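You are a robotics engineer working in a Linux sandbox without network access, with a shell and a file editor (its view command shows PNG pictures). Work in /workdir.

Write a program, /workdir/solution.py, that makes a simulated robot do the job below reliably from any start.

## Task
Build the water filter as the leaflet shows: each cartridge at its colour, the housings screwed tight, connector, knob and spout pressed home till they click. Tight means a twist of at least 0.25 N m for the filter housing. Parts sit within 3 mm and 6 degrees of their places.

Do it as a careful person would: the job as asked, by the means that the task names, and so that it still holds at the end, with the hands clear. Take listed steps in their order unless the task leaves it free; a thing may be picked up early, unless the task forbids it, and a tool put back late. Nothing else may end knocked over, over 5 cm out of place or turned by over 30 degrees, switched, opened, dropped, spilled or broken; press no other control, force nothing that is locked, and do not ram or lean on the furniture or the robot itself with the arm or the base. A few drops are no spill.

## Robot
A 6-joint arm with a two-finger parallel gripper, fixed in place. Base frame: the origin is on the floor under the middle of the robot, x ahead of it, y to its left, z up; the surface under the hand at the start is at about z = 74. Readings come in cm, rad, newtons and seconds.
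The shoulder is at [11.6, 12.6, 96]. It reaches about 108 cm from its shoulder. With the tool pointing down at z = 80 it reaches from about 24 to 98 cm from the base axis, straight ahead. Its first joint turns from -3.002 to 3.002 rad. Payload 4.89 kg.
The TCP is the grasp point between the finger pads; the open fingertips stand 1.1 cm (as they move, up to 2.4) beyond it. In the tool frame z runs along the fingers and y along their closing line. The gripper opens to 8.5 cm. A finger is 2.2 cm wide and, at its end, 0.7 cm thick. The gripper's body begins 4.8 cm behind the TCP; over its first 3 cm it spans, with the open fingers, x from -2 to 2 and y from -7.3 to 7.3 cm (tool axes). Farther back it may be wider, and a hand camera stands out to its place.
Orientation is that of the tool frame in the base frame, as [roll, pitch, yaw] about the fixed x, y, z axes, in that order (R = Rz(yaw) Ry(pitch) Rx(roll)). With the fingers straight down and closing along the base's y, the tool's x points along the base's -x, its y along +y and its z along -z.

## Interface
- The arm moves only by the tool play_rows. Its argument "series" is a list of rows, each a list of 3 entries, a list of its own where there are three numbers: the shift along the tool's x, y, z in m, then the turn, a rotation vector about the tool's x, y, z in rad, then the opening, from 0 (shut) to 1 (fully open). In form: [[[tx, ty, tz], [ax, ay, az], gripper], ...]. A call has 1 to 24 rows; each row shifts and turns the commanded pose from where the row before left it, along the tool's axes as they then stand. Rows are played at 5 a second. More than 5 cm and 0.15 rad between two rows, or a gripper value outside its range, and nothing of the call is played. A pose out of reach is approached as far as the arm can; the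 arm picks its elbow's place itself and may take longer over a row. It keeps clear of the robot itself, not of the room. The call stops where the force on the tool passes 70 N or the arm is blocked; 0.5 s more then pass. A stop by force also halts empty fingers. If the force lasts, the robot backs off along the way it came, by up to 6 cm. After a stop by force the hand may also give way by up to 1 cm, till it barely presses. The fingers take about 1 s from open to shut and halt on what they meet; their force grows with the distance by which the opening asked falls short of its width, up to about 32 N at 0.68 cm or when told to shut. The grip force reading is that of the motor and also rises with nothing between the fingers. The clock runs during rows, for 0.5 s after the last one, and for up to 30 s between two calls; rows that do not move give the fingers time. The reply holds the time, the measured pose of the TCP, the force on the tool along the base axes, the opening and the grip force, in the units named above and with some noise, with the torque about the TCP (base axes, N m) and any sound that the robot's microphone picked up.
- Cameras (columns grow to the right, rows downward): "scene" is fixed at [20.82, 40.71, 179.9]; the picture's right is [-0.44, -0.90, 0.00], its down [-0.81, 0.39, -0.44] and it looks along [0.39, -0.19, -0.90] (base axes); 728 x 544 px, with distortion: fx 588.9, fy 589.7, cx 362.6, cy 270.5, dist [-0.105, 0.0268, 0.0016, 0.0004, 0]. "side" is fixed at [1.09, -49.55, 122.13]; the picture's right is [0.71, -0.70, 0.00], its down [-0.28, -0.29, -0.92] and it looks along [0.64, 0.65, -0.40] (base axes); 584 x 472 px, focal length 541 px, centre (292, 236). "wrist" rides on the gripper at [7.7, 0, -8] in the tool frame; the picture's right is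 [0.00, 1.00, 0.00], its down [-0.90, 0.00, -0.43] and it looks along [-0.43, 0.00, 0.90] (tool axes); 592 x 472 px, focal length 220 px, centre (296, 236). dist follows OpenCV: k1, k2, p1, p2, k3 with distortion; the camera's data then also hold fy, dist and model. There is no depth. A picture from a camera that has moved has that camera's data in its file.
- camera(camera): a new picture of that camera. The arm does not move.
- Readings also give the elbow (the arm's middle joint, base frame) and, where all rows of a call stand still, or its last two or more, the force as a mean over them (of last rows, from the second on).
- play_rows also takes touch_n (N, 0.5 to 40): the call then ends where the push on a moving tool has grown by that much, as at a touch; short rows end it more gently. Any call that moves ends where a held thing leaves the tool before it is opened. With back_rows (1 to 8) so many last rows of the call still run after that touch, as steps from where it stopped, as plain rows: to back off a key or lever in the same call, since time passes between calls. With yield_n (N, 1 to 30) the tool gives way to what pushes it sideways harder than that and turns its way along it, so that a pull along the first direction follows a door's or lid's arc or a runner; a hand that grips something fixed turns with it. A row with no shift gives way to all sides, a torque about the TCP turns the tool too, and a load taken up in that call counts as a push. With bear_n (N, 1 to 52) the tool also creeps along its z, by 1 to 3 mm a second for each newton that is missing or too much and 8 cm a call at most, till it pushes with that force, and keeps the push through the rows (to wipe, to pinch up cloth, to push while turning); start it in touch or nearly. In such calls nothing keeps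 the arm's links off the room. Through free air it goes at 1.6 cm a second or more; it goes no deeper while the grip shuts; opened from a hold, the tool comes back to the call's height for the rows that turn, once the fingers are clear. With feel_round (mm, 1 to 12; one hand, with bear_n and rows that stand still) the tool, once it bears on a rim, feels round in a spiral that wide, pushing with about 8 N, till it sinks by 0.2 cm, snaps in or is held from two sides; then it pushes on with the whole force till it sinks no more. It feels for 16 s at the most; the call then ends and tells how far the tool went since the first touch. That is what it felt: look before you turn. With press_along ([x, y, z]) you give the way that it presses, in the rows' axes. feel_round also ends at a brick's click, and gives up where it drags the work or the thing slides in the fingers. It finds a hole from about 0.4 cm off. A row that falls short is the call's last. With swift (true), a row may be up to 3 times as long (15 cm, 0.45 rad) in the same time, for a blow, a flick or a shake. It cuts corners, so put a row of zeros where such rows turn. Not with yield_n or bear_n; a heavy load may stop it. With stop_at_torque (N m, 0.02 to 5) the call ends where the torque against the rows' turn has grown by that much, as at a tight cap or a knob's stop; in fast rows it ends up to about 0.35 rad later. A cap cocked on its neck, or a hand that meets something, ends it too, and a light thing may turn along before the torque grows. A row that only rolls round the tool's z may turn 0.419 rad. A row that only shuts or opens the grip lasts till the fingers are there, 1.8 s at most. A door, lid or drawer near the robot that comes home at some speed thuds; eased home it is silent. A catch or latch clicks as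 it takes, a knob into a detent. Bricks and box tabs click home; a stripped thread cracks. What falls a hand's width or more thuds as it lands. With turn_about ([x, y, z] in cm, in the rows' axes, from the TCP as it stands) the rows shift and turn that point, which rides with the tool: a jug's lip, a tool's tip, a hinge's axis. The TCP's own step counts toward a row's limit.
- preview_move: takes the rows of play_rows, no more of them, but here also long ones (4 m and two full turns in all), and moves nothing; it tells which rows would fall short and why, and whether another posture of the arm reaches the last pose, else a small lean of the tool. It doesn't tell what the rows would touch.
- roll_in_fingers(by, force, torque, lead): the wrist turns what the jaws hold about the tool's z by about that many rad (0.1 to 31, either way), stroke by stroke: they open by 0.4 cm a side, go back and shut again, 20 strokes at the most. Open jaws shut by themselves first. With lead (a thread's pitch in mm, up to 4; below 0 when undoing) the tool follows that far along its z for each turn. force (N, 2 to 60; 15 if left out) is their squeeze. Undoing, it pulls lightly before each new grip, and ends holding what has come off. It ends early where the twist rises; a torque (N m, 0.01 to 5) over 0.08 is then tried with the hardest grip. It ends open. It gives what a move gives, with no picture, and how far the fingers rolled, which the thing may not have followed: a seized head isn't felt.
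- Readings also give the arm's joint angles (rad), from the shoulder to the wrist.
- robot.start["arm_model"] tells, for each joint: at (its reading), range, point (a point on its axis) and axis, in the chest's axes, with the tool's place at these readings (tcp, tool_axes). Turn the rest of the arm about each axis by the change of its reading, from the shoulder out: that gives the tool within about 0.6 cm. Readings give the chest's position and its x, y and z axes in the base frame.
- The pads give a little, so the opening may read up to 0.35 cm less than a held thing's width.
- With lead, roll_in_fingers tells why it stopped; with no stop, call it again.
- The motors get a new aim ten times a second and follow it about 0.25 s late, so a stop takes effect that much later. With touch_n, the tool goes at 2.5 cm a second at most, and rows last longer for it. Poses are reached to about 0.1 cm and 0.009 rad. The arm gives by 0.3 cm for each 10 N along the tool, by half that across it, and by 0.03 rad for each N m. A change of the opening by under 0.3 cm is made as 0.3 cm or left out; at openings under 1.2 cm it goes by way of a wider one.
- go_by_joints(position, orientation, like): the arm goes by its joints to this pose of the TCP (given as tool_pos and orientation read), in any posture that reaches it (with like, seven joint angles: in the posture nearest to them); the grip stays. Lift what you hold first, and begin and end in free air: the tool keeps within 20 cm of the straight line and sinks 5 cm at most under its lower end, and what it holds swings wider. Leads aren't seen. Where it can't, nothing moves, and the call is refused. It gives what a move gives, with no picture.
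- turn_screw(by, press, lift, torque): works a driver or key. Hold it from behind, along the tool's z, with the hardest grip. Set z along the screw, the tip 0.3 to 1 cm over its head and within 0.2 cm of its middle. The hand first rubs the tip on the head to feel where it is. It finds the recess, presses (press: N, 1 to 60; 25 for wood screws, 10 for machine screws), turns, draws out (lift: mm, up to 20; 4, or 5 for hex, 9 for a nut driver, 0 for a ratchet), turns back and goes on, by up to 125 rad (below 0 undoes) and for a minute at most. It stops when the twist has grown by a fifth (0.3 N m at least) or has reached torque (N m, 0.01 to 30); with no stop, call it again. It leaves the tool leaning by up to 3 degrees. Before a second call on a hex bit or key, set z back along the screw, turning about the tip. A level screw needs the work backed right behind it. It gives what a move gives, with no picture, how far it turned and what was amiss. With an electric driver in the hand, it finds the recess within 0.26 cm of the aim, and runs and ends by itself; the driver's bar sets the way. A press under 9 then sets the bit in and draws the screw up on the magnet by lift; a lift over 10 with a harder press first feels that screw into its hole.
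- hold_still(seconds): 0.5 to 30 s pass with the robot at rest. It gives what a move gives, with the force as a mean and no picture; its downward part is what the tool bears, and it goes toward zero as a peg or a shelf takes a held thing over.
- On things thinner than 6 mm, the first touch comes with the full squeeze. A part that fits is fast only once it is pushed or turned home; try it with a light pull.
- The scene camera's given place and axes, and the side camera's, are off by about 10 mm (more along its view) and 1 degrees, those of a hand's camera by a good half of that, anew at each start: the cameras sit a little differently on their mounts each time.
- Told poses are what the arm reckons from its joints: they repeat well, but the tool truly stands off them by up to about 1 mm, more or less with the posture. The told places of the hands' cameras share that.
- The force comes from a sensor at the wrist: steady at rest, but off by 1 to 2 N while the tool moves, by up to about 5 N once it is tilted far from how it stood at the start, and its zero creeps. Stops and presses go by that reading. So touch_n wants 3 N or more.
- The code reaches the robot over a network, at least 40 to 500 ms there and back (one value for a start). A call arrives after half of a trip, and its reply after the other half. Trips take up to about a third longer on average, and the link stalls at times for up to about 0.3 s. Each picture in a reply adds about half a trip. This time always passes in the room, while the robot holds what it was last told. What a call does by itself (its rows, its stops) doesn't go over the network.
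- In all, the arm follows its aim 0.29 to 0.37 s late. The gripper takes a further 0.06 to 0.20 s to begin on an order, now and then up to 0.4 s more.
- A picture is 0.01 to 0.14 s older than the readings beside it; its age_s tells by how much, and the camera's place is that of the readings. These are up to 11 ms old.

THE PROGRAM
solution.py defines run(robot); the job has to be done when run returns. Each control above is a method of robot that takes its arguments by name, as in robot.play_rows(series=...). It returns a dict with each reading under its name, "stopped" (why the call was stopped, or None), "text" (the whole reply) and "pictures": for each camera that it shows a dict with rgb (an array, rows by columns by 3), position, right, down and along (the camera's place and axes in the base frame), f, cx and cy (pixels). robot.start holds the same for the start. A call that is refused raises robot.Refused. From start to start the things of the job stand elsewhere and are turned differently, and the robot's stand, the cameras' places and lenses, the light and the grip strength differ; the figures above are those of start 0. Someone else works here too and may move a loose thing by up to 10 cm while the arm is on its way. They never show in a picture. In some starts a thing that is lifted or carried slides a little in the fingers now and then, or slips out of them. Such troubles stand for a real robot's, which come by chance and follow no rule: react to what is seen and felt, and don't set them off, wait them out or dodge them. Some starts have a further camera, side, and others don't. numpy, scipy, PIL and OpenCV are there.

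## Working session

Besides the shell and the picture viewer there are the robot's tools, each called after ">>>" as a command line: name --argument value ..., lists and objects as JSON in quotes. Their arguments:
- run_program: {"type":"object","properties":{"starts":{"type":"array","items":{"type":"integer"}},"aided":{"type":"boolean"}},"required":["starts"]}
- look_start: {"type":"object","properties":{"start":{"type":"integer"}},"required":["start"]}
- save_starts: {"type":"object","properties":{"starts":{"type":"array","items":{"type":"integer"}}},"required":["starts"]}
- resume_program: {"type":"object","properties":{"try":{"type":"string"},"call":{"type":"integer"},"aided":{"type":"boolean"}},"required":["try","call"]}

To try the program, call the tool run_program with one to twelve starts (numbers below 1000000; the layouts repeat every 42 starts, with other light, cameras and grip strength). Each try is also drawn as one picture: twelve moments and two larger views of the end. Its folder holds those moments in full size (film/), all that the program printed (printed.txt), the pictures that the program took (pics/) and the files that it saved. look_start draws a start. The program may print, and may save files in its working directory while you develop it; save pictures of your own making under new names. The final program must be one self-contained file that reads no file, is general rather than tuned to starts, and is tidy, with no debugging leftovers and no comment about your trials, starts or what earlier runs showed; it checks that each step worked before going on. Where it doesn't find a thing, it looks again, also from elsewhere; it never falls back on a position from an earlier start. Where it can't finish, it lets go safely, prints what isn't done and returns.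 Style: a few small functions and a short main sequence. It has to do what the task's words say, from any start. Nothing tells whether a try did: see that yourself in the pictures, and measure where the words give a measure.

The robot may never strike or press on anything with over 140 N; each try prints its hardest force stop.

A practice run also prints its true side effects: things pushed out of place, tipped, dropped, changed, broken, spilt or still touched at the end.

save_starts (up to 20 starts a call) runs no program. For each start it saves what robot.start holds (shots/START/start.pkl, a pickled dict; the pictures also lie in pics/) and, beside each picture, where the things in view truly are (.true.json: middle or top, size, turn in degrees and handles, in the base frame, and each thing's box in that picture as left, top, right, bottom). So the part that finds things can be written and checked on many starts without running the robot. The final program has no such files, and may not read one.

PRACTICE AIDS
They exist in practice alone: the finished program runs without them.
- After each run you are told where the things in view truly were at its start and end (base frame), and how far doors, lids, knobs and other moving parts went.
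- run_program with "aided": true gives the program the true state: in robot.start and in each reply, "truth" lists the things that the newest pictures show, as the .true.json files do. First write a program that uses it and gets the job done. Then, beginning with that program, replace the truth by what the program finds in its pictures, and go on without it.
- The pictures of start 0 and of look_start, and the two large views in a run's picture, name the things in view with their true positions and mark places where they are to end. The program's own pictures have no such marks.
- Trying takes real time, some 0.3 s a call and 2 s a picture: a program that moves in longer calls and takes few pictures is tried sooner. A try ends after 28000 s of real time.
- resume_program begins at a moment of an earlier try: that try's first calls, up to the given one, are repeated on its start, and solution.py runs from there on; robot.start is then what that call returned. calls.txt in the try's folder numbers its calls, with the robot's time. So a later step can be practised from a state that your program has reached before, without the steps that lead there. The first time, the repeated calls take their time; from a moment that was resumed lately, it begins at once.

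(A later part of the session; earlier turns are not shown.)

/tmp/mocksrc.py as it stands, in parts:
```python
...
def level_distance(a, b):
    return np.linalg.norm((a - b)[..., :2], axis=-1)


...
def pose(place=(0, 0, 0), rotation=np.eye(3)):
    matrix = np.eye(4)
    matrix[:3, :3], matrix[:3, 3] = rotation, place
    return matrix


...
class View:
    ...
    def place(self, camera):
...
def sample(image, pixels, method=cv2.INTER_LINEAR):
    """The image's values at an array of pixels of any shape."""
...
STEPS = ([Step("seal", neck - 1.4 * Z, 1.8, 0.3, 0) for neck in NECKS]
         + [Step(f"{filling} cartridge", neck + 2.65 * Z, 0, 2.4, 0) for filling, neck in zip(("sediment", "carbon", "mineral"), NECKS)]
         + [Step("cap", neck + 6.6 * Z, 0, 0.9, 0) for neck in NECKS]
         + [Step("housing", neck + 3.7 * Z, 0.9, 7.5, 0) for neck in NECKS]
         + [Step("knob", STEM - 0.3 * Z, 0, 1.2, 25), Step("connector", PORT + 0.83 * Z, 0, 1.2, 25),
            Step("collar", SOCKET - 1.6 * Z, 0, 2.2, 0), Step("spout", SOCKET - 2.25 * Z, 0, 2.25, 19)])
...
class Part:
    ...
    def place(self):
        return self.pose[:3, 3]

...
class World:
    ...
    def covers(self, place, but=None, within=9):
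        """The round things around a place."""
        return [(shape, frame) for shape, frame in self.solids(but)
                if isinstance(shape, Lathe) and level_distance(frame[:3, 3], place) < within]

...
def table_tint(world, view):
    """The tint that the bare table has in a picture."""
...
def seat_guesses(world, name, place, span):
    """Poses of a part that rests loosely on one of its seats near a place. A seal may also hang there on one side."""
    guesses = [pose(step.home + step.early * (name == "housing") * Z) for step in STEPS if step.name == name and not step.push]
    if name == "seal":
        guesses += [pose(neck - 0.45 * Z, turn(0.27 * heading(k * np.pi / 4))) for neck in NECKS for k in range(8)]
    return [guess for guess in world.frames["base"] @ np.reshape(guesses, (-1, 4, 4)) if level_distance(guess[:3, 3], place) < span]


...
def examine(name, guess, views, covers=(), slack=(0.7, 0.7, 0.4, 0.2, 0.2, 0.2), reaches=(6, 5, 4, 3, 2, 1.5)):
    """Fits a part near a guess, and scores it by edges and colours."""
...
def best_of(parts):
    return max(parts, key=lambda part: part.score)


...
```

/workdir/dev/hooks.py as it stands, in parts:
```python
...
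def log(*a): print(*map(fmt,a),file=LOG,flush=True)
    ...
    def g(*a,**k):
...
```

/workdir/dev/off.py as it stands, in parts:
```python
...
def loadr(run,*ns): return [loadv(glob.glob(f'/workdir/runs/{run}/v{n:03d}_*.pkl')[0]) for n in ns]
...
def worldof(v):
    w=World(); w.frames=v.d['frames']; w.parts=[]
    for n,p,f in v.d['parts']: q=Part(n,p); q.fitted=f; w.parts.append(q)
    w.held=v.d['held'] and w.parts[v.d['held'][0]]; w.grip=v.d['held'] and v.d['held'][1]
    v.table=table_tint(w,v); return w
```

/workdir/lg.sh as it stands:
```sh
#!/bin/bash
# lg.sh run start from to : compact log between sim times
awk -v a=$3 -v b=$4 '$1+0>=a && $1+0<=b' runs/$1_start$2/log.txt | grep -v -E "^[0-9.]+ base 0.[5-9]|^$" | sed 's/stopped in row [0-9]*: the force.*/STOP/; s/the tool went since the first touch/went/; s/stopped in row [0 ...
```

>>> run_program --starts '[93,94,95,96,97,98,99,100,101,102,103,104]' --aided true

```text
start 93: the program ran to its end; ended at 768 s after 365 calls; force stops 0; side effects: none; picture: runs/021_start93/film.png
truly, at the start (base frame, cm): filter base middle [66.7, 20.3, 76.6], turned -97.0 degrees; housing seal middle [61.1, 61.1, 75.9], turned -94.0 degrees; sediment cartridge middle [79.6, 58.4, 79.2], turned 170.0 degrees; end cap middle [40.2, 40.5, 74.6], turned 137.0 degrees; housing seal middle [60.7, 54.1, 75.9], turned -94.0 degrees; carbon cartridge middle [83.2, 49.3, 78.2], turned -137.0 degrees; end cap middle [68.7, 53.6, 75.6], turned -94.0 degrees; housing seal middle [60.2, 47.1, 75.9], turned -94.0 degrees; mineral cartridge middle [67.8, 68.4, 78.2], turned 173.0 degrees; end cap middle [51.7, 21.6, 74.6], turned -175.0 degrees; spout collar middle [44.7, -22.4, 74.6], turned -39.0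 degrees; filter housing middle [80.5, -7.0, 77.3], turned 0.0 degrees; filter housing middle [74.0, -14.5, 79.9], turned -90.0 degrees; filter housing middle [82.5, -22.1, 77.2], turned -14.0 degrees; hose connector middle [59.8, -1.2, 74.9], turned 102.0 degrees; filter spout middle [61.3, -22.5, 82.9], turned -90.0 degrees
truly, at the end (base frame, cm): filter base middle [66.7, 20.3, 76.6], turned -97.0 degrees; housing seal middle [66.0, 14.6, 77.0], turned 115.0 degrees; sediment cartridge middle [79.6, 58.4, 79.2], turned 170.0 degrees; end cap middle [40.2, 40.5, 74.6], turned 137.0 degrees; housing seal middle [67.1, 23.0, 77.0], turned -129.0 degrees; carbon cartridge middle [83.2, 49.3, 78.2], turned -137.0 degrees; end cap middle [68.7, 53.6, 75.6], turned -94.0 degrees; housing seal middle [68.1, 31.4, 77.0], turned -101.0 degrees; mineral cartridge middle [67.8, 68.4, 78.2], turned 173.0 degrees; end cap middle [51.7, 21.6, 74.6], turned -175.0 degrees; spout collar middle [66.8, 8.2, 77.4], turned -11.0 degrees; filter housing middle [80.5, -7.0, 77.3], turned 0.0 degrees; filter housing middle [74.0, -14.5, 79.9], turned -90.0 degrees; filter housing middle [82.5, -22.1, 77.2], turned -15.0 degrees; hose connector middle [59.8, -1.2, 74.9], turned 102.0 degrees; filter spout middle [64.0, 8.5, 84.8], turned -96.0 degrees
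389  the collar did not come between the fingers
The filter is built.
end 768 cpu 281

start 94: the program ran to its end; ended at 751 s after 374 calls; force stops 0; side effects: none; picture: runs/021_start94/film.png
truly, at the start (base frame, cm): filter base middle [59.0, 24.0, 76.6], turned -90.0 degrees; housing seal middle [53.0, 63.5, 75.9], turned -90.0 degrees; sediment cartridge middle [70.1, 59.7, 79.2], turned 18.0 degrees; end cap middle [69.5, 37.5, 74.6], turned -12.0 degrees; housing seal middle [53.0, 56.5, 75.9], turned -90.0 degrees; carbon cartridge middle [68.4, 47.9, 79.2], turned 29.0 degrees; end cap middle [61.0, 56.5, 75.6], turned -90.0 degrees; housing seal middle [53.0, 49.5, 75.9], turned -90.0 degrees; mineral cartridge middle [65.0, 69.1, 78.2], turned 105.0 degrees; end cap middle [82.9, 66.6, 74.6], turned -40.0 degrees; spout collar middle [48.6, -8.6, 75.4], turned -144.0 degrees; filter housing middle [67.2, -0.2, 77.7], turned -7.0 degrees; filter housing middle [72.3, -8.8, 77.7], turned 0.0 degrees; filter housing middle [69.0, -17.3, 79.9], turned -90.0 degrees; hose connector middle [46.9, -0.5, 74.9], turned -81.0 degrees; filter spout middle [56.3, -17.5, 82.9], turned -90.0 degrees
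truly, at the end (base frame, cm): filter base middle [59.0, 24.0, 76.6], turned -90.0 degrees; housing seal middle [59.0, 18.2, 77.0], turned -116.0 degrees; sediment cartridge middle [70.1, 59.7, 79.2], turned 18.0 degrees; end cap middle [69.5, 37.5, 74.6], turned -12.0 degrees; housing seal middle [59.1, 26.7, 77.0], turned -135.0 degrees; carbon cartridge middle [68.4, 47.9, 79.2], turned 29.0 degrees; end cap middle [61.0, 56.5, 75.6], turned -90.0 degrees; housing seal middle [59.0, 35.3, 77.0], turned -105.0 degrees; mineral cartridge middle [65.0, 69.1, 78.2], turned 105.0 degrees; end cap middle [82.9, 66.6, 74.6], turned -40.0 degrees; spout collar middle [60.6, 12.0, 77.4], turned -150.0 degrees; filter housing middle [67.8, -2.3, 77.7], turned -75.0 degrees; filter housing middle [72.4, -8.9, 77.7], turned 0.0 degrees; filter housing middle [69.0, -17.3, 79.9], turned -90.0 degrees; hose connector middle [16.3, -10.1, 5.5], turned -40.0 degrees; filter spout middle [52.3, 0.0, 75.3], turned -171.0 degrees
687  the spout did not come between the fingers
707  the spout did not come between the fingers
727  the spout did not come between the fingers
747  the spout did not come between the fingers
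GIVEUP spout
The filter is built.
end 750 cpu 263

start 95: the program ran to its end; ended at 697 s after 359 calls; force stops 0; side effects: none; picture: runs/021_start95/film.png
truly, at the start (base frame, cm): filter base middle [66.0, 13.0, 76.6], turned -84.0 degrees; housing seal middle [58.0, 53.5, 75.9], turned -90.0 degrees; sediment cartridge middle [74.0, 46.5, 79.2], turned -90.0 degrees; end cap middle [79.1, 55.6, 75.2], turned 76.0 degrees; housing seal middle [58.0, 46.5, 75.9], turned -90.0 degrees; carbon cartridge middle [72.8, 37.3, 79.2], turned 114.0 degrees; end cap middle [66.0, 46.5, 75.6], turned -90.0 degrees; housing seal middle [58.0, 39.5, 75.9], turned -90.0 degrees; mineral cartridge middle [63.7, 60.2, 78.2], turned -42.0 degrees; end cap middle [84.4, 46.7, 74.6], turned 74.0 degrees; spout collar middle [53.1, 0.0, 74.6], turned -25.0 degrees; filter housing middle [73.1, -12.4, 77.7], turned 178.0 degrees; filter housing middle [74.0, -19.5, 79.9], turned -90.0 degrees; filter housing middle [79.4, -27.4, 77.5], turned 0.0 degrees; hose connector middle [50.6, -16.0, 74.9], turned 102.0 degrees; filter spout middle [61.3, -27.5, 82.9], turned -90.0 degrees
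truly, at the end (base frame, cm): filter base middle [66.1, 12.9, 76.6], turned -84.0 degrees; housing seal middle [66.7, 7.2, 77.0], turned -122.0 degrees; sediment cartridge middle [74.0, 46.5, 79.2], turned -90.0 degrees; end cap middle [79.1, 55.6, 75.2], turned 76.0 degrees; housing seal middle [65.9, 15.6, 77.0], turned -114.0 degrees; carbon cartridge middle [72.8, 37.3, 79.2], turned 114.0 degrees; end cap middle [66.0, 46.5, 75.6], turned -90.0 degrees; housing seal middle [64.9, 24.0, 77.0], turned -115.0 degrees; mineral cartridge middle [63.7, 60.2, 78.2], turned -42.0 degrees; end cap middle [84.4, 46.7, 74.6], turned 74.0 degrees; spout collar middle [68.9, 1.1, 77.4], turned -15.0 degrees; filter housing middle [73.0, -12.4, 77.8], turned -179.0 degrees; filter housing middle [74.0, -19.5, 79.9], turned -90.0 degrees; filter housing middle [79.4, -27.4, 77.4], turned 0.0 degrees; hose connector middle [50.6, -16.0, 74.9], turned 102.0 degrees; filter spout middle [66.1, 0.8, 84.8], turned -84.0 degrees
The filter is built.
end 696 cpu 268

start 96: the program ran to its end; ended at 684 s after 317 calls; force stops 0; side effects: none; picture: runs/021_start96/film.png
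truly, at the start (base frame, cm): filter base middle [60.5, 14.5, 76.6], turned -91.0 degrees; housing seal middle [53.0, 53.5, 75.9], turned -90.0 degrees; sediment cartridge middle [67.1, 46.8, 79.2], turned 36.0 degrees; end cap middle [70.8, 66.1, 74.6], turned 60.0 degrees; housing seal middle [53.0, 46.5, 75.9], turned -90.0 degrees; carbon cartridge middle [62.7, 38.7, 79.2], turned -12.0 degrees; end cap middle [61.0, 46.5, 75.6], turned -90.0 degrees; housing seal middle [53.0, 39.5, 75.9], turned -90.0 degrees; mineral cartridge middle [61.3, 59.5, 78.2], turned -45.0 degrees; end cap middle [48.9, 5.0, 74.6], turned 0.0 degrees; spout collar middle [36.0, -8.1, 74.6], turned 118.0 degrees; filter housing middle [69.0, -11.7, 79.9], turned -90.0 degrees; filter housing middle [69.0, -19.5, 79.9], turned -90.0 degrees; filter housing middle [69.0, -27.3, 79.9], turned -90.0 degrees; hose connector middle [52.6, -8.3, 75.9], turned -117.0 degrees; filter spout middle [56.3, -27.5, 82.9], turned -90.0 degrees
truly, at the end (base frame, cm): filter base middle [60.5, 14.4, 76.6], turned -91.0 degrees; housing seal middle [60.4, 8.6, 77.0], turned -137.0 degrees; sediment cartridge middle [67.1, 46.8, 79.2], turned 36.0 degrees; end cap middle [70.8, 66.1, 74.6], turned 60.0 degrees; housing seal middle [60.5, 17.2, 77.0], turned -125.0 degrees; carbon cartridge middle [62.7, 38.7, 79.2], turned -12.0 degrees; end cap middle [61.0, 46.5, 75.6], turned -90.0 degrees; housing seal middle [60.8, 25.7, 77.0], turned -105.0 degrees; mineral cartridge middle [61.3, 59.5, 78.2], turned -45.0 degrees; end cap middle [48.9, 5.0, 74.6], turned 0.0 degrees; spout collar middle [61.8, 2.4, 77.4], turned 132.0 degrees; filter housing middle [69.0, -11.7, 79.9], turned -90.0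 degrees; filter housing middle [69.0, -19.5, 79.9], turned -90.0 degrees; filter housing middle [69.0, -27.3, 79.9], turned -90.0 degrees; hose connector middle [52.7, -8.3, 75.9], turned -117.0 degrees; filter spout middle [59.1, 2.4, 84.8], turned -91.0 degrees
548  the spout did not come between the fingers
The filter is built.
end 683 cpu 271

start 97: the program ran to its end; ended at 656 s after 299 calls; force stops 0; side effects: none; picture: runs/021_start97/film.png
truly, at the start (base frame, cm): filter base middle [58.9, 23.5, 76.6], turned -89.0 degrees; housing seal middle [53.0, 63.5, 75.9], turned -90.0 degrees; sediment cartridge middle [68.3, 60.5, 79.2], turned 84.0 degrees; end cap middle [68.2, 44.2, 75.1], turned 11.0 degrees; housing seal middle [53.0, 56.5, 75.9], turned -90.0 degrees; carbon cartridge middle [65.8, 50.9, 79.2], turned 103.0 degrees; end cap middle [61.0, 56.5, 75.6], turned -90.0 degrees; housing seal middle [53.0, 49.5, 75.9], turned -90.0 degrees; mineral cartridge middle [70.8, 73.8, 75.8], turned -2.0 degrees; end cap middle [32.6, 47.4, 74.6], turned -128.0 degrees; spout collar middle [47.6, 24.9, 74.6], turned 14.0 degrees; filter housing middle [68.5, -3.8, 77.7], turned -84.0 degrees; filter housing middle [77.9, -7.9, 76.7], turned 110.0 degrees; filter housing middle [65.7, -14.2, 77.7], turned 4.0 degrees; hose connector middle [49.1, -2.8, 75.9], turned 116.0 degrees; filter spout middle [56.3, -17.5, 82.9], turned -90.0 degrees
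truly, at the end (base frame, cm): filter base middle [58.9, 23.5, 76.6], turned -89.0 degrees; housing seal middle [59.1, 17.8, 77.0], turned -144.0 degrees; sediment cartridge middle [68.3, 60.5, 79.2], turned 84.0 degrees; end cap middle [68.2, 44.2, 75.1], turned 11.0 degrees; housing seal middle [58.8, 26.2, 77.0], turned -119.0 degrees; carbon cartridge middle [65.8, 50.9, 79.2], turned 103.0 degrees; end cap middle [61.0, 56.5, 75.6], turned -90.0 degrees; housing seal middle [58.6, 34.7, 77.0], turned -119.0 degrees; mineral cartridge middle [70.8, 73.8, 75.8], turned -2.0 degrees; end cap middle [32.6, 47.4, 74.6], turned -128.0 degrees; spout collar middle [60.8, 11.6, 77.4], turned 1.0 degrees; filter housing middle [68.5, -3.8, 77.7], turned -84.0 degrees; filter housing middle [77.9, -7.9, 76.7], turned 110.0 degrees; filter housing middle [65.5, -12.0, 77.7], turned 92.0 degrees; hose connector middle [49.1, -2.8, 75.9], turned 115.0 degrees; filter spout middle [58.0, 11.4, 84.8], turned -88.0 degrees
391  the seal did not come between the fingers
The filter is built.
end 655 cpu 233

start 98: the program ran to its end; ended at 612 s after 328 calls; force stops 0; side effects: none; picture: runs/021_start98/film.png
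truly, at the start (base frame, cm): filter base middle [58.0, 19.3, 76.6], turned -94.0 degrees; housing seal middle [53.0, 58.5, 75.9], turned -90.0 degrees; sediment cartridge middle [69.0, 52.9, 79.2], turned 105.0 degrees; end cap middle [43.6, 34.8, 74.6], turned -162.0 degrees; housing seal middle [53.0, 51.5, 75.9], turned -90.0 degrees; carbon cartridge middle [72.4, 46.1, 79.2], turned 115.0 degrees; end cap middle [61.0, 51.5, 75.6], turned -90.0 degrees; housing seal middle [53.0, 44.5, 75.9], turned -90.0 degrees; mineral cartridge middle [77.7, 55.1, 78.2], turned -12.0 degrees; end cap middle [36.3, 51.9, 74.6], turned 6.0 degrees; spout collar middle [45.8, 1.4, 74.6], turned 127.0 degrees; filter housing middle [67.4, -7.4, 77.7], turned -5.0 degrees; filter housing middle [69.0, -14.5, 79.9], turned -90.0 degrees; filter housing middle [79.1, -19.3, 76.7], turned 81.0 degrees; hose connector middle [49.3, -4.8, 75.9], turned 91.0 degrees; filter spout middle [56.3, -22.5, 82.9], turned -90.0 degrees
truly, at the end (base frame, cm): filter base middle [58.0, 19.3, 76.6], turned -94.0 degrees; housing seal middle [57.5, 13.6, 77.0], turned -157.0 degrees; sediment cartridge middle [69.0, 52.9, 79.2], turned 105.0 degrees; end cap middle [43.6, 34.8, 74.6], turned -162.0 degrees; housing seal middle [58.2, 21.9, 78.0], turned -131.0 degrees; carbon cartridge middle [72.4, 46.1, 79.2], turned 115.0 degrees; end cap middle [61.0, 51.5, 75.6], turned -90.0 degrees; housing seal middle [58.8, 30.5, 77.0], turned -127.0 degrees; mineral cartridge middle [77.7, 55.1, 78.2], turned -12.0 degrees; end cap middle [36.3, 51.9, 74.6], turned 6.0 degrees; spout collar middle [58.8, 7.2, 77.4], turned 139.0 degrees; filter housing middle [67.4, -7.4, 77.8], turned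 -5.0 degrees; filter housing middle [69.0, -14.5, 79.9], turned -90.0 degrees; filter housing middle [79.1, -19.3, 76.7], turned 81.0 degrees; hose connector middle [51.4, -5.4, 75.9], turned -37.0 degrees; filter spout middle [56.0, 7.5, 84.8], turned -95.0 degrees
The filter is built.
end 611 cpu 232

start 99: the program ran to its end; ended at 1028 s after 509 calls; force stops 0; side effects: none; picture: runs/021_start99/film.png
truly, at the start (base frame, cm): filter base middle [63.4, 13.3, 76.6], turned -78.0 degrees; housing seal middle [58.0, 53.5, 75.9], turned -90.0 degrees; sediment cartridge middle [77.8, 41.2, 79.2], turned 43.0 degrees; end cap middle [39.6, 43.5, 74.6], turned 171.0 degrees; housing seal middle [58.0, 46.5, 75.9], turned -90.0 degrees; carbon cartridge middle [67.8, 38.6, 79.2], turned -126.0 degrees; end cap middle [66.0, 46.5, 75.6], turned -90.0 degrees; housing seal middle [58.0, 39.5, 75.9], turned -90.0 degrees; mineral cartridge middle [81.5, 63.5, 75.8], turned 152.0 degrees; end cap middle [56.5, 62.1, 74.6], turned 8.0 degrees; spout collar middle [87.6, -17.7, 74.6], turned -156.0 degrees; filter housing middle [74.0, -11.7, 79.9], turned -90.0 degrees; filter housing middle [74.0, -19.5, 79.9], turned -90.0 degrees; filter housing middle [74.0, -27.3, 79.9], turned -90.0 degrees; hose connector middle [51.1, -12.6, 74.9], turned -31.0 degrees; filter spout middle [61.3, -27.5, 82.9], turned -90.0 degrees
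truly, at the end (base frame, cm): filter base middle [63.4, 13.3, 76.6], turned -78.0 degrees; housing seal middle [64.6, 7.6, 77.0], turned -141.0 degrees; sediment cartridge middle [77.8, 41.2, 79.2], turned 43.0 degrees; end cap middle [39.6, 43.5, 74.6], turned 171.0 degrees; housing seal middle [62.9, 16.0, 77.0], turned -111.0 degrees; carbon cartridge middle [67.8, 38.6, 79.2], turned -126.0 degrees; end cap middle [66.0, 46.5, 75.6], turned -90.0 degrees; housing seal middle [60.9, 24.3, 77.0], turned -79.0 degrees; mineral cartridge middle [81.5, 63.5, 75.8], turned 152.0 degrees; end cap middle [56.5, 62.1, 74.6], turned 8.0 degrees; spout collar middle [67.5, 2.0, 77.4], turned -114.0 degrees; filter housing middle [74.0, -11.7, 79.9], turned -90.0 degrees; filter housing middle [74.0, -19.5, 79.9], turned -90.0 degrees; filter housing middle [74.0, -27.3, 79.9], turned -90.0 degrees; hose connector middle [52.6, -15.7, 75.1], turned -95.0 degrees; filter spout middle [64.8, 1.5, 84.8], turned -82.0 degrees
180  cut short before the test drop
232  the seal has turned in the fingers
461  the collar did not come between the fingers
821  the spout did not go home
919  the spout did not go home
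The filter is built.
end 1027 cpu 314

start 100: the program ran to its end; ended at 842 s after 408 calls; force stops 0; side effects: none; picture: runs/021_start100/film.png
truly, at the start (base frame, cm): filter base middle [56.3, 19.9, 76.6], turned -96.0 degrees; housing seal middle [53.0, 58.5, 75.9], turned -90.0 degrees; sediment cartridge middle [78.4, 48.1, 75.8], turned 92.0 degrees; end cap middle [59.7, 68.1, 74.6], turned 93.0 degrees; housing seal middle [53.0, 51.5, 75.9], turned -90.0 degrees; carbon cartridge middle [63.2, 45.6, 79.2], turned -168.0 degrees; end cap middle [61.0, 51.5, 75.6], turned -90.0 degrees; housing seal middle [53.0, 44.5, 75.9], turned -90.0 degrees; mineral cartridge middle [75.3, 57.6, 78.2], turned 28.0 degrees; end cap middle [68.0, 20.3, 74.6], turned -100.0 degrees; spout collar middle [78.0, -11.8, 74.6], turned 40.0 degrees; filter housing middle [69.0, -6.7, 79.9], turned -90.0 degrees; filter housing middle [69.0, -14.5, 79.9], turned -90.0 degrees; filter housing middle [77.1, -24.1, 77.3], turned 0.0 degrees; hose connector middle [55.6, -2.0, 75.1], turned 74.0 degrees; filter spout middle [56.3, -22.5, 82.9], turned -90.0 degrees
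truly, at the end (base frame, cm): filter base middle [56.3, 19.9, 76.6], turned -96.0 degrees; housing seal middle [55.7, 14.1, 77.0], turned -118.0 degrees; sediment cartridge middle [78.4, 48.1, 75.8], turned 92.0 degrees; end cap middle [59.7, 68.1, 74.6], turned 93.0 degrees; housing seal middle [56.6, 22.6, 77.0], turned -132.0 degrees; carbon cartridge middle [63.2, 45.6, 79.2], turned -168.0 degrees; end cap middle [61.0, 51.5, 75.6], turned -90.0 degrees; housing seal middle [57.4, 31.1, 77.0], turned -107.0 degrees; mineral cartridge middle [75.3, 57.6, 78.2], turned 28.0 degrees; end cap middle [68.0, 20.3, 74.6], turned -100.0 degrees; spout collar middle [78.0, -11.8, 74.6], turned 40.0 degrees; filter housing middle [69.0, -6.7, 79.9], turned -90.0 degrees; filter housing middle [69.0, -14.5, 79.9], turned -90.0 degrees; filter housing middle [77.1, -24.1, 77.3], turned 0.0 degrees; hose connector middle [55.6, -2.0, 75.1], turned 74.0 degrees; filter spout middle [53.9, 8.0, 84.8], turned -95.0 degrees
88  cut short before the test drop
267  the seal did not come between the fingers
425  the collar lies where it can't be gripped
452  the collar lies where it can't be gripped
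508  the collar did not come between the fingers
591  the collar did not come between the fingers
GIVEUP collar
688  the spout did not come between the fingers
The filter is built.
end 841 cpu 346

start 101: the program ran to its end; ended at 1346 s after 610 calls; force stops 0; side effects: none; picture: runs/021_start101/film.png
truly, at the start (base frame, cm): filter base middle [57.1, 10.4, 76.6], turned -92.0 degrees; housing seal middle [53.0, 48.5, 75.9], turned -90.0 degrees; sediment cartridge middle [79.2, 38.9, 75.9], turned 83.0 degrees; end cap middle [81.6, 47.2, 74.6], turned 2.0 degrees; housing seal middle [53.0, 41.5, 75.9], turned -90.0 degrees; carbon cartridge middle [71.1, 36.3, 79.2], turned 8.0 degrees; end cap middle [61.0, 41.5, 75.6], turned -90.0 degrees; housing seal middle [53.0, 34.5, 75.9], turned -90.0 degrees; mineral cartridge middle [60.8, 49.5, 79.2], turned -14.0 degrees; end cap middle [67.8, 9.3, 74.6], turned 44.0 degrees; spout collar middle [53.9, -26.6, 75.6], turned -54.0 degrees; filter housing middle [77.8, -22.6, 76.7], turned -89.0 degrees; filter housing middle [69.0, -24.5, 79.9], turned -90.0 degrees; filter housing middle [71.7, -32.1, 77.7], turned -71.0 degrees; hose connector middle [56.0, -16.0, 75.9], turned 52.0 degrees; filter spout middle [56.3, -32.5, 82.9], turned -90.0 degrees
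truly, at the end (base frame, cm): filter base middle [57.1, 10.4, 76.6], turned -92.0 degrees; housing seal middle [56.8, 4.5, 77.0], turned -141.0 degrees; sediment cartridge middle [79.2, 38.9, 75.9], turned 83.0 degrees; end cap middle [81.6, 47.2, 74.6], turned 2.0 degrees; housing seal middle [57.3, 13.1, 77.0], turned -155.0 degrees; carbon cartridge middle [71.1, 36.3, 79.2], turned 8.0 degrees; end cap middle [61.0, 41.5, 75.6], turned -90.0 degrees; housing seal middle [57.6, 21.6, 77.0], turned -158.0 degrees; mineral cartridge middle [60.8, 49.5, 79.2], turned -14.0 degrees; end cap middle [67.8, 9.3, 74.6], turned 44.0 degrees; spout collar middle [43.0, 4.6, 74.6], turned -107.0 degrees; filter housing middle [77.8, -22.6, 76.7], turned -89.0 degrees; filter housing middle [69.0, -24.5, 79.9], turned -90.0 degrees; filter housing middle [71.6, -32.1, 77.8], turned -87.0 degrees; hose connector middle [59.9, -9.4, 74.9], turned -108.0 degrees; filter spout middle [55.5, -1.6, 84.8], turned -93.0 degrees
447  the collar did not come between the fingers
614  the collar did not go home
693  the collar did not go home
730  a move was cut short (stopped in row 14: the held thing left the tool;
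GIVEUP collar
1286  the spout stands loose in its socket
The filter is built.
end 1346 cpu 513

start 102: the program ran to its end; ended at 619 s after 325 calls; force stops 0; side effects: none; picture: runs/021_start102/film.png
truly, at the start (base frame, cm): filter base middle [70.9, 18.5, 76.6], turned -85.0 degrees; housing seal middle [63.0, 58.5, 75.9], turned -90.0 degrees; sediment cartridge middle [87.8, 51.4, 78.2], turned 89.0 degrees; end cap middle [53.0, 48.7, 74.6], turned 174.0 degrees; housing seal middle [63.0, 51.5, 75.9], turned -90.0 degrees; carbon cartridge middle [89.9, 44.1, 75.8], turned -93.0 degrees; end cap middle [71.0, 51.5, 75.6], turned -90.0 degrees; housing seal middle [63.0, 44.5, 75.9], turned -90.0 degrees; mineral cartridge middle [78.3, 61.8, 79.2], turned -177.0 degrees; end cap middle [59.8, 12.4, 74.6], turned -13.0 degrees; spout collar middle [54.6, 4.7, 74.6], turned 14.0 degrees; filter housing middle [90.4, -10.5, 76.8], turned -7.0 degrees; filter housing middle [91.9, -21.1, 76.8], turned -39.0 degrees; filter housing middle [79.0, -22.3, 79.9], turned -90.0 degrees; hose connector middle [61.6, -9.8, 75.9], turned 32.0 degrees; filter spout middle [66.3, -22.5, 82.9], turned -90.0 degrees
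truly, at the end (base frame, cm): filter base middle [70.9, 18.5, 76.6], turned -85.0 degrees; housing seal middle [70.7, 21.2, 77.0], turned -115.0 degrees; sediment cartridge middle [87.8, 51.4, 78.2], turned 89.0 degrees; end cap middle [53.0, 48.7, 74.6], turned 174.0 degrees; housing seal middle [71.3, 12.7, 77.0], turned 57.0 degrees; carbon cartridge middle [89.9, 44.1, 75.8], turned -93.0 degrees; end cap middle [71.0, 51.5, 75.6], turned -90.0 degrees; housing seal middle [70.0, 29.7, 77.0], turned -122.0 degrees; mineral cartridge middle [78.3, 61.8, 79.2], turned -177.0 degrees; end cap middle [59.8, 12.4, 74.6], turned -13.0 degrees; spout collar middle [73.5, 6.6, 77.4], turned 19.0 degrees; filter housing middle [90.4, -10.5, 76.8], turned -7.0 degrees; filter housing middle [91.9, -21.1, 76.8], turned -39.0 degrees; filter housing middle [79.0, -22.3, 79.9], turned -90.0 degrees; hose connector middle [61.6, -9.8, 75.9], turned 32.0 degrees; filter spout middle [70.7, 6.4, 84.8], turned -85.0 degrees
239  cut short before the test drop
The filter is built.
end 618 cpu 149

start 103: the program ran to its end; ended at 620 s after 312 calls; force stops 0; side effects: none; picture: runs/021_start103/film.png
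truly, at the start (base frame, cm): filter base middle [62.1, 15.2, 76.6], turned -94.0 degrees; housing seal middle [58.0, 53.5, 75.9], turned -90.0 degrees; sediment cartridge middle [84.0, 48.1, 75.9], turned -90.0 degrees; end cap middle [61.6, 65.7, 74.6], turned 144.0 degrees; housing seal middle [58.0, 46.5, 75.9], turned -90.0 degrees; carbon cartridge middle [76.0, 38.9, 79.2], turned -74.0 degrees; end cap middle [66.0, 46.5, 75.6], turned -90.0 degrees; housing seal middle [58.0, 39.5, 75.9], turned -90.0 degrees; mineral cartridge middle [76.7, 60.7, 78.2], turned 55.0 degrees; end cap middle [48.2, 51.8, 74.6], turned 64.0 degrees; spout collar middle [71.9, -0.6, 74.6], turned -162.0 degrees; filter housing middle [74.0, -11.7, 79.9], turned -90.0 degrees; filter housing middle [71.2, -21.4, 77.7], turned -40.0 degrees; filter housing middle [83.4, -28.1, 76.7], turned -157.0 degrees; hose connector middle [47.4, -16.4, 74.9], turned -154.0 degrees; filter spout middle [61.3, -27.5, 82.9], turned -90.0 degrees
truly, at the end (base frame, cm): filter base middle [62.1, 15.2, 76.6], turned -94.0 degrees; housing seal middle [61.7, 9.5, 77.0], turned -113.0 degrees; sediment cartridge middle [84.0, 48.1, 75.9], turned -90.0 degrees; end cap middle [61.6, 65.7, 74.6], turned 144.0 degrees; housing seal middle [62.3, 17.9, 77.0], turned -135.0 degrees; carbon cartridge middle [76.0, 38.9, 79.2], turned -74.0 degrees; end cap middle [66.0, 46.5, 75.6], turned -90.0 degrees; housing seal middle [62.9, 26.3, 77.0], turned -109.0 degrees; mineral cartridge middle [76.7, 60.7, 78.2], turned 55.0 degrees; end cap middle [48.2, 51.8, 74.6], turned 64.0 degrees; spout collar middle [62.9, 3.1, 77.4], turned 79.0 degrees; filter housing middle [74.0, -11.7, 79.9], turned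 -90.0 degrees; filter housing middle [71.2, -21.4, 77.7], turned -40.0 degrees; filter housing middle [83.4, -28.1, 76.7], turned -157.0 degrees; hose connector middle [47.4, -16.4, 74.9], turned -154.0 degrees; filter spout middle [60.1, 3.3, 84.8], turned -93.0 degrees
The filter is built.
end 620 cpu 171

start 104: the program ran to its end; ended at 644 s after 357 calls; force stops 0; side effects: none; picture: runs/021_start104/film.png
truly, at the start (base frame, cm): filter base middle [60.5, 20.2, 76.6], turned -88.0 degrees; housing seal middle [53.0, 58.5, 75.9], turned -90.0 degrees; sediment cartridge middle [77.3, 55.7, 78.2], turned -17.0 degrees; end cap middle [49.1, 27.8, 74.6], turned 136.0 degrees; housing seal middle [53.0, 51.5, 75.9], turned -90.0 degrees; carbon cartridge middle [76.6, 49.5, 78.2], turned -139.0 degrees; end cap middle [61.0, 51.5, 75.6], turned -90.0 degrees; housing seal middle [53.0, 44.5, 75.9], turned -90.0 degrees; mineral cartridge middle [72.1, 69.3, 75.8], turned 173.0 degrees; end cap middle [48.4, 68.6, 74.6], turned -40.0 degrees; spout collar middle [48.7, 17.9, 74.6], turned 158.0 degrees; filter housing middle [78.2, -8.6, 76.7], turned -164.0 degrees; filter housing middle [66.4, -16.6, 77.7], turned -157.0 degrees; filter housing middle [76.3, -21.9, 76.7], turned 78.0 degrees; hose connector middle [53.2, -10.0, 75.9], turned -175.0 degrees; filter spout middle [56.3, -22.5, 82.9], turned -90.0 degrees
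truly, at the end (base frame, cm): filter base middle [60.5, 20.1, 76.6], turned -88.0 degrees; housing seal middle [60.7, 14.4, 77.0], turned -159.0 degrees; sediment cartridge middle [77.3, 55.7, 78.2], turned -17.0 degrees; end cap middle [52.2, 27.5, 74.6], turned 111.0 degrees; housing seal middle [60.5, 22.8, 77.0], turned -133.0 degrees; carbon cartridge middle [76.6, 49.5, 78.2], turned -139.0 degrees; end cap middle [61.0, 51.5, 75.6], turned -90.0 degrees; housing seal middle [60.0, 31.4, 77.0], turned -117.0 degrees; mineral cartridge middle [72.1, 69.3, 75.8], turned 173.0 degrees; end cap middle [48.4, 68.6, 74.6], turned -40.0 degrees; spout collar middle [62.6, 8.2, 77.4], turned 126.0 degrees; filter housing middle [78.2, -8.6, 76.7], turned -164.0 degrees; filter housing middle [66.4, -16.6, 77.8], turned -158.0 degrees; filter housing middle [76.3, -21.9, 76.7], turned 78.0 degrees; hose connector middle [53.2, -10.0, 75.9], turned -176.0 degrees; filter spout middle [59.8, 8.1, 84.8], turned -87.0 degrees
321  the seal did not come between the fingers
342  a move was cut short (stopped in row 7: the held thing left the tool; 
The filter is built.
end 643 cpu 290
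```

```bash
cd /workdir; f(){ echo "== $1"; ./lg.sh 021 $1 $2 $3 140 | grep -v -E "tap_in|recover$|audit$|refind_base$|search_near$|missing \[\] |set_down$|nudge$|line_up$|poke$|drop_seal$" | head -${4:-40}; }; f 98 60 330 40 | grep -v grasp; f 94 660 750 12; for s in 93 94 95 96 97 98 99 100 101 102 103 104; do echo -n "$s: "; awk '/TESTDROP seal/{n=0} /ease_seal/{n++} /DONE seal/{printf "%d ",n;n=0}' runs/021_start$s/log.txt; done
```

```text
== 98
74.50 #16 inspect seal True 0.80 [-24.86 -6.71 1.83] moved [-0.01 0.01 -0.03] err[-0.04 -0.03 -0.11] t0/0
84.00 picked w 0.64 f 36.80 [0.02 0.00 -0.10]
90.90 SLID line_up seal [-0.12 0.47 3.13] tilt 25 / 0.21 w 2.68 down [-0.00 -0.01 1.00]
90.90 TESTDROP seal [-14.36 0.26 9.41]
115.20 #25 inspect seal True 0.74 [-12.40 0.78 3.95] moved [0.00 -0.00 0.07] err[0.06 -0.06 -0.10] t25/25
115.20 ease_seal
135.00 #27 inspect seal True 0.71 [-11.45 0.17 3.93] moved [-0.68 -0.90 -0.02] err[-0.04 -0.04 -0.12] t26/24
135.00 ease_seal
    146.30 poke touch=9 at [-8.51 -1.71 6.89] F [0.20 -0.90 0.80] Tz 0.02 w 0.00 STOP
153.20 #29 inspect seal True 0.78 [-10.98 -0.10 4.00] moved [-0.30 -0.45 0.07] err[0.02 -0.04 -0.06] t25/24
153.20 ease_seal
173.80 #31 inspect seal True 0.79 [-11.17 -0.03 3.71] moved [0.08 0.18 -0.29] err[0.03 0.05 -0.25] t14/13
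173.80 ease_seal
193.20 #33 inspect seal True 0.59 [-11.15 0.01 3.00] moved [0.03 -0.02 -0.71] err[-0.05 -0.03 0.04] t0/0
193.20 ease_seal
208.00 #35 inspect seal True 0.59 [-11.14 -0.01 2.99] moved [-0.01 -0.01 -0.01] err[-0.04 -0.04 0.03] t0/0
210.70 #36 SITS seal 0.74 [0.02 0.02 -0.16] deg 0.13 err[-0.10 -0.03 0.04] t0/0
210.70 DONE seal err[-0.10 -0.03 0.04] t0/0 
217.10 #38 inspect seal True 0.73 [-31.70 -7.26 1.84] moved [-0.03 -0.02 0.10] err[0.04 -0.06 0.04] t0/0
227.00 picked w 0.64 f 36.00 [0.03 0.00 -0.24]
233.30 SLID line_up seal [-3.33 7.06 5.05] tilt 0 / 0.37 w 2.68 down [0.00 -0.00 1.00]
233.30 TESTDROP seal [-17.39 -12.00 7.39]
252.00 #45 SITS seal 0.47 [0.03 0.03 -0.05] deg 0.38 err[-0.08 -0.03 0.03] t0/0
258.80 #47 inspect seal True 0.80 [-18.31 -11.49 0.18] moved [0.02 -0.06 -0.04] err[0.00 -0.08 0.03] t0/0
268.50 picked w 0.68 f 36.20 [0.06 0.00 -0.18]
274.70 #49 inhand 0.60 0.60 [-0.01 0.07 -0.05] deg 0.36 err[0.02 -0.09 0.02] t0/1
277.40 #50 inhand 0.66 0.66 [-0.03 0.01 0.00] deg 0.65 err[-0.10 -0.03 0.07] t1/0
    281.80 drop_seal touch=3 at [-4.66 -0.47 7.09] F [0.60 0.20 -0.30] Tz 0.01 w 0.68 STOP
    283.10 drop_seal touch=3 at [-4.65 -0.51 7.03] F [0.20 0.10 -0.30] Tz 0.00 w 0.68 STOP
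286.20 #51 SITS seal 0.31 [-0.02 0.01 0.03] deg 0.37 err[-0.11 -0.03 -1.10] t0/17
286.20 DONE seal err[-0.11 -0.03 -1.10] t0/17 
293.10 #53 inspect seal True 0.81 [-38.76 -7.61 1.79] moved [0.02 0.04 0.02] err[-0.01 -0.01 -0.07] t0/0
303.00 picked w 0.64 f 35.90 [0.00 0.00 -0.12]
313.80 SLID line_up seal [-0.00 0.27 3.00] tilt 24 / 0.21 w 2.68 down [-0.00 -0.01 1.00]
313.80 TESTDROP seal [1.95 -0.15 9.39]
== 94
676.10 #103 inspect spout True 0.36 [21.92 1.46 3.56] moved [0.29 -1.14 1.61] err[-0.74 -0.16 0.63] t101/96
676.10 grasp 2 s cost 32.22 slant 90.00 lean 11.90 gap 1.50 seats False roll -0.16
687.60 SETBACK pick the spout did not come between the fingers
696.00 #106 inspect spout True 0.49 [22.13 1.29 4.35] moved [-0.17 -0.22 0.79] err[-0.19 -0.11 0.86] t103/96
696.00 grasp 2 s cost 31.11 slant 90.00 lean 16.67 gap 1.50 seats False roll -0.23
707.80 SETBACK pick the spout did not come between the fingers
716.20 #109 inspect spout True 0.51 [22.10 1.23 4.72] moved [-0.06 0.04 0.36] err[-0.18 -0.12 1.09] t104/96
716.20 grasp 3 s cost 33.69 slant 90.00 lean 17.07 gap 1.50 seats False roll -0.22
727.70 SETBACK pick the spout did not come between the fingers
736.20 #112 inspect spout True 0.51 [22.17 1.23 4.65] moved [-0.00 -0.08 -0.07] err[-0.16 -0.12 0.99] t104/96
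736.20 grasp 2 s cost 33.29 slant 90.00 lean 17.73 gap 1.50 seats False roll -0.23
747.30 SETBACK pick the spout did not come between the fingers
93: 2 2 0 94: 5 3 3 95: 0 5 5 96: 3 6 0 97: 3 2 0 98: 5 0 5 99: 0 0 5 100: 0 3 5 101: 0 3 3 102: 5 0 5 103: 0 3 5 104: 3 2 0 
```

```bash
cd /workdir; cat > dev/m86.py <<'E'
import glob,re,collections,numpy as np
S=collections.defaultdict(list)
for f in sorted(glob.glob('/workdir/runs/0[12][0-9]_start*/log.txt')):
    run=f.split('/')[-2]
    if int(run[:3])<15: continue
    for l in open(f):
        m=re.match(r'\S+ #(\d+) SITS (NOT )?(\w+)( cartridge)? (\S+) \[(.*?)\] deg (\S+) err\[(.*?)\] t(\d+)/(\d+)',l)
        if not m: continue
        e=np.array(m[8].split(),float); tt=int(m[10]); tt=min(tt,180-tt) if m[3] not in('cap','collar') else tt; bad=(np.abs(e).max()>0.4 or tt>5) and np.abs(e).max()<3
        if not m[2]:
            S[m[3]].append(float(m[5]))
            if bad: print(run,l.strip()[:110])
for k,v in S.items(): print(k,len(v),np.percentile(v,[0,1,3,10,50]).round(2))
E
python3 dev/m86.py; f(){ echo "== $1"; ./lg.sh 021 $1 $2 $3 140 | grep -v -E "tap_in|recover$|audit$|refind_base$|search_near$|missing \[\] |set_down$|nudge$|line_up$|poke$|drop_seal$" | head -${4:-40}; }; f 101 520 720 22; f 99 720 1030 24
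```

```text
018_start24 111.10 #20 SITS seal 0.57 [0.22 0.14 0.13] deg 4.16 err[-0.01 0.03 -1.06] t0/16
018_start54 182.60 #32 SITS seal 0.57 [0.03 0.18 0.13] deg 1.74 err[-0.04 -0.01 -1.01] t0/15
018_start55 134.30 #26 SITS seal 0.52 [0.00 0.14 0.18] deg 1.43 err[-0.07 -0.02 -1.16] t0/16
018_start78 160.10 #32 SITS seal 0.48 [0.05 0.02 -0.05] deg 0.27 err[-0.13 0.56 -1.27] t0/22
019_start57 346.40 #65 SITS seal 0.45 [-0.00 0.22 0.18] deg 1.57 err[0.05 -0.08 -1.06] t0/16
019_start58 180.80 #35 SITS seal 0.41 [0.06 0.23 0.19] deg 2.11 err[-0.07 -0.02 -1.03] t0/18
019_start75 631.90 #93 SITS seal 0.38 [0.01 0.06 0.09] deg 0.43 err[-0.06 -0.06 -1.10] t0/17
019_start75 680.70 #102 SITS seal 0.43 [-0.08 0.09 -0.02] deg 0.98 err[-0.07 -0.07 -1.04] t0/17
020_start79 468.40 #75 SITS seal 0.76 [0.05 0.05 0.10] deg 0.31 err[0.06 0.17 -1.08] t0/22
020_start79 598.00 #98 SITS seal 0.50 [0.14 0.03 0.12] deg 1.03 err[-0.06 0.11 -1.01] t0/22
020_start81 138.60 #31 SITS seal 0.32 [-0.00 -0.04 0.22] deg 1.78 err[0.14 0.07 -1.06] t0/13
020_start81 182.20 #42 SITS seal 0.35 [0.00 0.01 0.27] deg 2.14 err[0.14 0.01 -0.97] t0/13
020_start81 261.50 #59 SITS seal 0.35 [-0.02 -0.00 0.20] deg 0.69 err[0.16 0.01 -0.98] t0/13
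020_start86 142.30 #29 SITS seal 0.45 [0.02 0.13 0.19] deg 0.55 err[-0.05 0.02 -0.93] t0/15
021_start98 286.20 #51 SITS seal 0.31 [-0.02 0.01 0.03] deg 0.37 err[-0.11 -0.03 -1.10] t0/17
021_start98 332.90 #60 SITS seal 0.38 [-0.10 0.05 0.07] deg 0.83 err[-0.14 -0.03 -0.97] t0/18
021_start98 527.50 #88 SITS seal 0.41 [-0.09 0.05 0.05] deg 1.15 err[-0.16 -0.09 -0.94] t0/18
seal 441 [0.31 0.37 0.46 0.54 0.71]
sediment 80 [0.6  0.6  0.6  0.64 0.76]
carbon 98 [0.38 0.52 0.58 0.7  0.79]
mineral 85 [0.56 0.62 0.66 0.69 0.79]
cap 349 [0.34 0.66 0.71 0.76 0.85]
collar 50 [0.5  0.5  0.52 0.59 0.72]
== 101
527.90 picked w 3.36 f 38.90 [0.01 0.00 0.04]
538.60 #87 inhand 0.62 0.62 [0.00 -0.00 -0.00] deg 0.62 err[0.10 0.06 -0.05] t1/0
    542.90 set_down touch=3 at [-16.20 -21.36 2.63] F [-0.10 0.60 0.60] Tz -0.03 w 3.29 STOP
553.60 #89 inspect collar True 0.69 [-16.03 -21.06 0.50] moved [-0.01 0.01 -0.06] err[0.04 -0.02 -0.16] t0/0
553.60 grasp 3 s cost 1.59 slant 0.00 lean 0.00 gap 1.50 seats True roll -0.13
567.30 picked w 3.29 f 38.80 [-0.01 0.00 -0.05]
574.70 #91 inhand 0.68 0.69 [-0.03 0.00 -0.29] deg 0.76 err[-0.01 -0.00 -0.04] t1/0
578.00 #92 inhand 0.70 0.70 [-0.00 -0.00 -0.03] deg 0.34 err[0.01 0.05 -0.02] t1/1
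    582.50 insert touch=4 at [11.96 1.57 6.34] F [0.00 0.40 0.30] Tz 0.01 w 3.29
    584.20 insert touch=4 at [12.00 1.57 5.31] F [0.10 0.10 1.60] Tz 0.01 w 3.29 STOP
584.20 NOT INSERTED short 0.36 [-0.05 -0.02]
588.30 #93 inhand 0.66 0.65 [0.01 0.00 -0.00] deg 0.05 err[0.00 -0.03 -0.01] t1/1
591.20 #94 inhand 0.69 0.71 [0.00 -0.00 -0.01] deg 0.19 err[0.06 0.02 -0.06] t0/1
    597.00 insert touch=4 at [12.03 1.63 6.35] F [-0.50 0.50 0.60] Tz 0.00 w 3.29
    598.80 insert touch=4 at [12.01 1.61 5.33] F [0.10 0.10 1.10] Tz 0.01 w 3.29 STOP
598.80 NOT INSERTED short 0.38 [-0.02 -0.03]
602.80 #95 inhand 0.65 0.67 [0.01 0.00 -0.01] deg 0.04 err[0.06 -0.01 -0.08] t0/2
605.80 #96 inhand 0.68 0.69 [-0.00 -0.00 -0.01] deg 0.35 err[0.07 -0.01 -0.00] t1/2
    610.30 insert touch=4 at [11.94 1.60 6.31] F [0.00 -0.10 0.10] Tz 0.00 w 3.29
    612.00 insert touch=4 at [11.96 1.64 5.31] F [-0.40 0.30 1.00] Tz 0.00 w 3.29 STOP
612.00 NOT INSERTED short 0.39 [0.01 0.01]
614.30 SETBACK fit_part the collar did not go home
== 99
720.20 #109 SITS seal 0.64 [-0.04 -0.03 -0.10] deg 0.96 err[-0.07 0.01 -0.09] t0/0
720.20 #109 SITS seal 0.76 [-0.03 0.01 0.09] deg 1.36 err[0.02 -0.11 -0.11] t0/0
720.20 #109 SITS seal 0.70 [0.09 -0.02 0.03] deg 0.96 err[-0.15 0.03 -0.13] t0/0
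724.90 #111 inspect spout True 0.59 [13.93 -18.62 0.61] moved [0.10 0.09 -0.25] err[0.01 -0.04 -0.18] t90/91
724.90 grasp 2 s cost 12.95 slant -57.00 lean 33.01 gap 1.50 seats True roll -1.08
738.30 picked w 1.16 f 42.10 [-0.02 0.00 -0.01]
746.70 #113 inhand 0.59 0.52 [-0.07 0.07 0.17] deg 1.11 err[0.24 -0.06 -0.14] t1/1
750.10 #114 inhand 0.54 0.48 [-0.27 0.04 0.32] deg 2.24 err[0.29 0.00 -0.13] t2/2
760.00 tapped in short 1.39 [-0.26 -0.08 -1.39]
    761.40 insert_spout touch=5 at [9.65 1.64 15.70] F [1.00 0.20 3.50] Tz -0.07 w 1.16 STOP
761.40 NOT INSERTED short 1.39
764.90 #115 inhand 0.56 0.55 [0.07 0.00 -0.09] deg 0.57 err[0.40 -0.04 -0.09] t1/6
768.30 #116 inhand 0.55 0.52 [0.04 0.00 -0.05] deg 0.28 err[0.32 -0.06 -0.08] t0/5
777.90 tapped in short 1.40 [-0.26 -0.01 -1.40]
    779.30 insert_spout touch=5 at [9.64 1.67 15.65] F [1.60 0.30 3.30] Tz -0.12 w 1.16 STOP
779.30 NOT INSERTED short 1.36
782.80 #117 inhand 0.53 0.51 [0.04 0.01 -0.13] deg 0.64 err[0.36 -0.01 -0.08] t1/6
786.20 #118 inhand 0.58 0.50 [0.28 -0.02 -0.29] deg 2.01 err[0.32 0.01 -0.18] t2/6
817.80 tapped in short 1.33 [-0.38 -0.09 -1.33]
    819.10 insert_spout touch=5 at [9.54 1.63 15.56] F [1.80 0.30 3.40] Tz -0.18 w 1.16 STOP
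819.10 NOT INSERTED short 1.32
821.00 SETBACK fit_part the spout did not go home
824.60 #119 inhand 0.54 0.53 [-0.07 -0.01 -0.06] deg 0.05 err[0.42 -0.08 -0.05] t0/5
828.10 #120 inhand 0.51 0.50 [-0.01 0.01 -0.00] deg 0.09 err[0.41 -0.06 -0.04] t0/6
```

```bash
cd /workdir/dev; cat > m87.py <<'E'
from off import *
import re,random
bad,good=[],[]
for f in sorted(glob.glob('/workdir/runs/0[12][0-9]_start*/log.txt')):
    run=f.split('/')[-2]
    if int(run[:3])<18: continue
    for l in open(f):
        m=re.match(r'\S+ #(\d+) SITS seal (\S+) \[(.*?)\] deg (\S+) err\[(.*?)\] t(\d+)/(\d+)',l)
        if m: (bad if 5<int(m[7])<90 else good).append((run,int(m[1]),float(m[2])))
random.seed(1); good=sorted(good,key=lambda g:g[2])[:14]+random.sample(good,16)
for tag,L in(('BAD',bad),('ok',good)):
  out=[]
  for run,n,sc in L:
    v=loadr(run,n)[0]; V=[v] if 'refind' not in v.name else loadr(run,n-1,n); w=worldof(v); B=w.frames['base']
    for u in V: u.table=table_tint(w,u)
    R=[]
    for st in STEPS[:3]:
        home=B@pose(st.home); T=[t for t in v.truth if 'seal' in t['name'] and level_distance(np.array(t['centre']),home[:3,3])<.8]
        if not T or (tag=='BAD')!=(5<T[0]['tilt']<90): continue
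        part=min((p for p in w.parts if p.name=='seal'),key=lambda p:level_distance(p.place,home[:3,3])); cov=w.covers(home[:3,3],part); sl=(0.15,0.15,0.3,0.06,0.06,0.06)
        a=examine('seal',home,V,cov,sl); b=best_of([examine('seal',g,V,cov,sl) for g in seat_guesses(w,'seal',home[:3,3],1)[1:]])
        R.append((abs(a.score-sc),'%.2f/%.2f(z%.1f)'%(a.score,b.score,b.place[2]-home[2,3])))
    if R: out.append(min(R)[1]+'*'*(len(V)-1))
  print(tag,*out)
E
timeout 500 python3 m87.py
```

```text
BAD 0.59/0.87(z1.1) 0.58/0.73(z1.0) 0.48/0.82(z0.9) 0.48/0.62(z0.6) 0.44/0.90(z1.0) 0.43/0.86(z0.9) 0.40/0.67(z1.0) 0.47/0.70(z1.2)* 0.77/0.93(z1.0) 0.48/0.90(z0.8) 0.61/0.88(z0.9) 0.57/0.83(z0.9) 0.62/0.90(z0.9) 0.47/0.88(z1.1) 0.33/0.76(z0.9) 0.39/0.63(z1.0)* 0.42/0.59(z1.0)*
ok 0.35/0.50(z0.4)* 0.40/0.29(z0.5)* 0.51/0.42(z0.4)* 0.47/0.37(z0.6)* 0.46/0.38(z0.4)* 0.47/0.35(z0.5)* 0.48/0.44(z0.4)* 0.47/0.44(z0.3)* 0.50/0.49(z0.5)* 0.47/0.41(z0.4)* 0.50/0.41(z0.4)* 0.50/0.42(z0.6)* 0.51/0.45(z0.4)* 0.53/0.45(z0.4)* 0.61/0.58(z0.4)* 0.74/0.56(z0.6)* 0.86/0.60(z0.8) 0.53/0.45(z0.4)* 0.83/0.55(z0.8) 0.64/0.53(z0.5)* 0.65/0.58(z0.3)* 0.82/0.57(z0.8) 0.64/0.52(z0.5)* 0.78/0.68(z0.5)* 0.83/0.61(z0.2) 0.64/0.55(z0.5)* 0.76/0.57(z0.3)* 0.59/0.50(z0.8)* 0.77/0.67(z0.5)* 0.80/0.56(z0.6)*
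```

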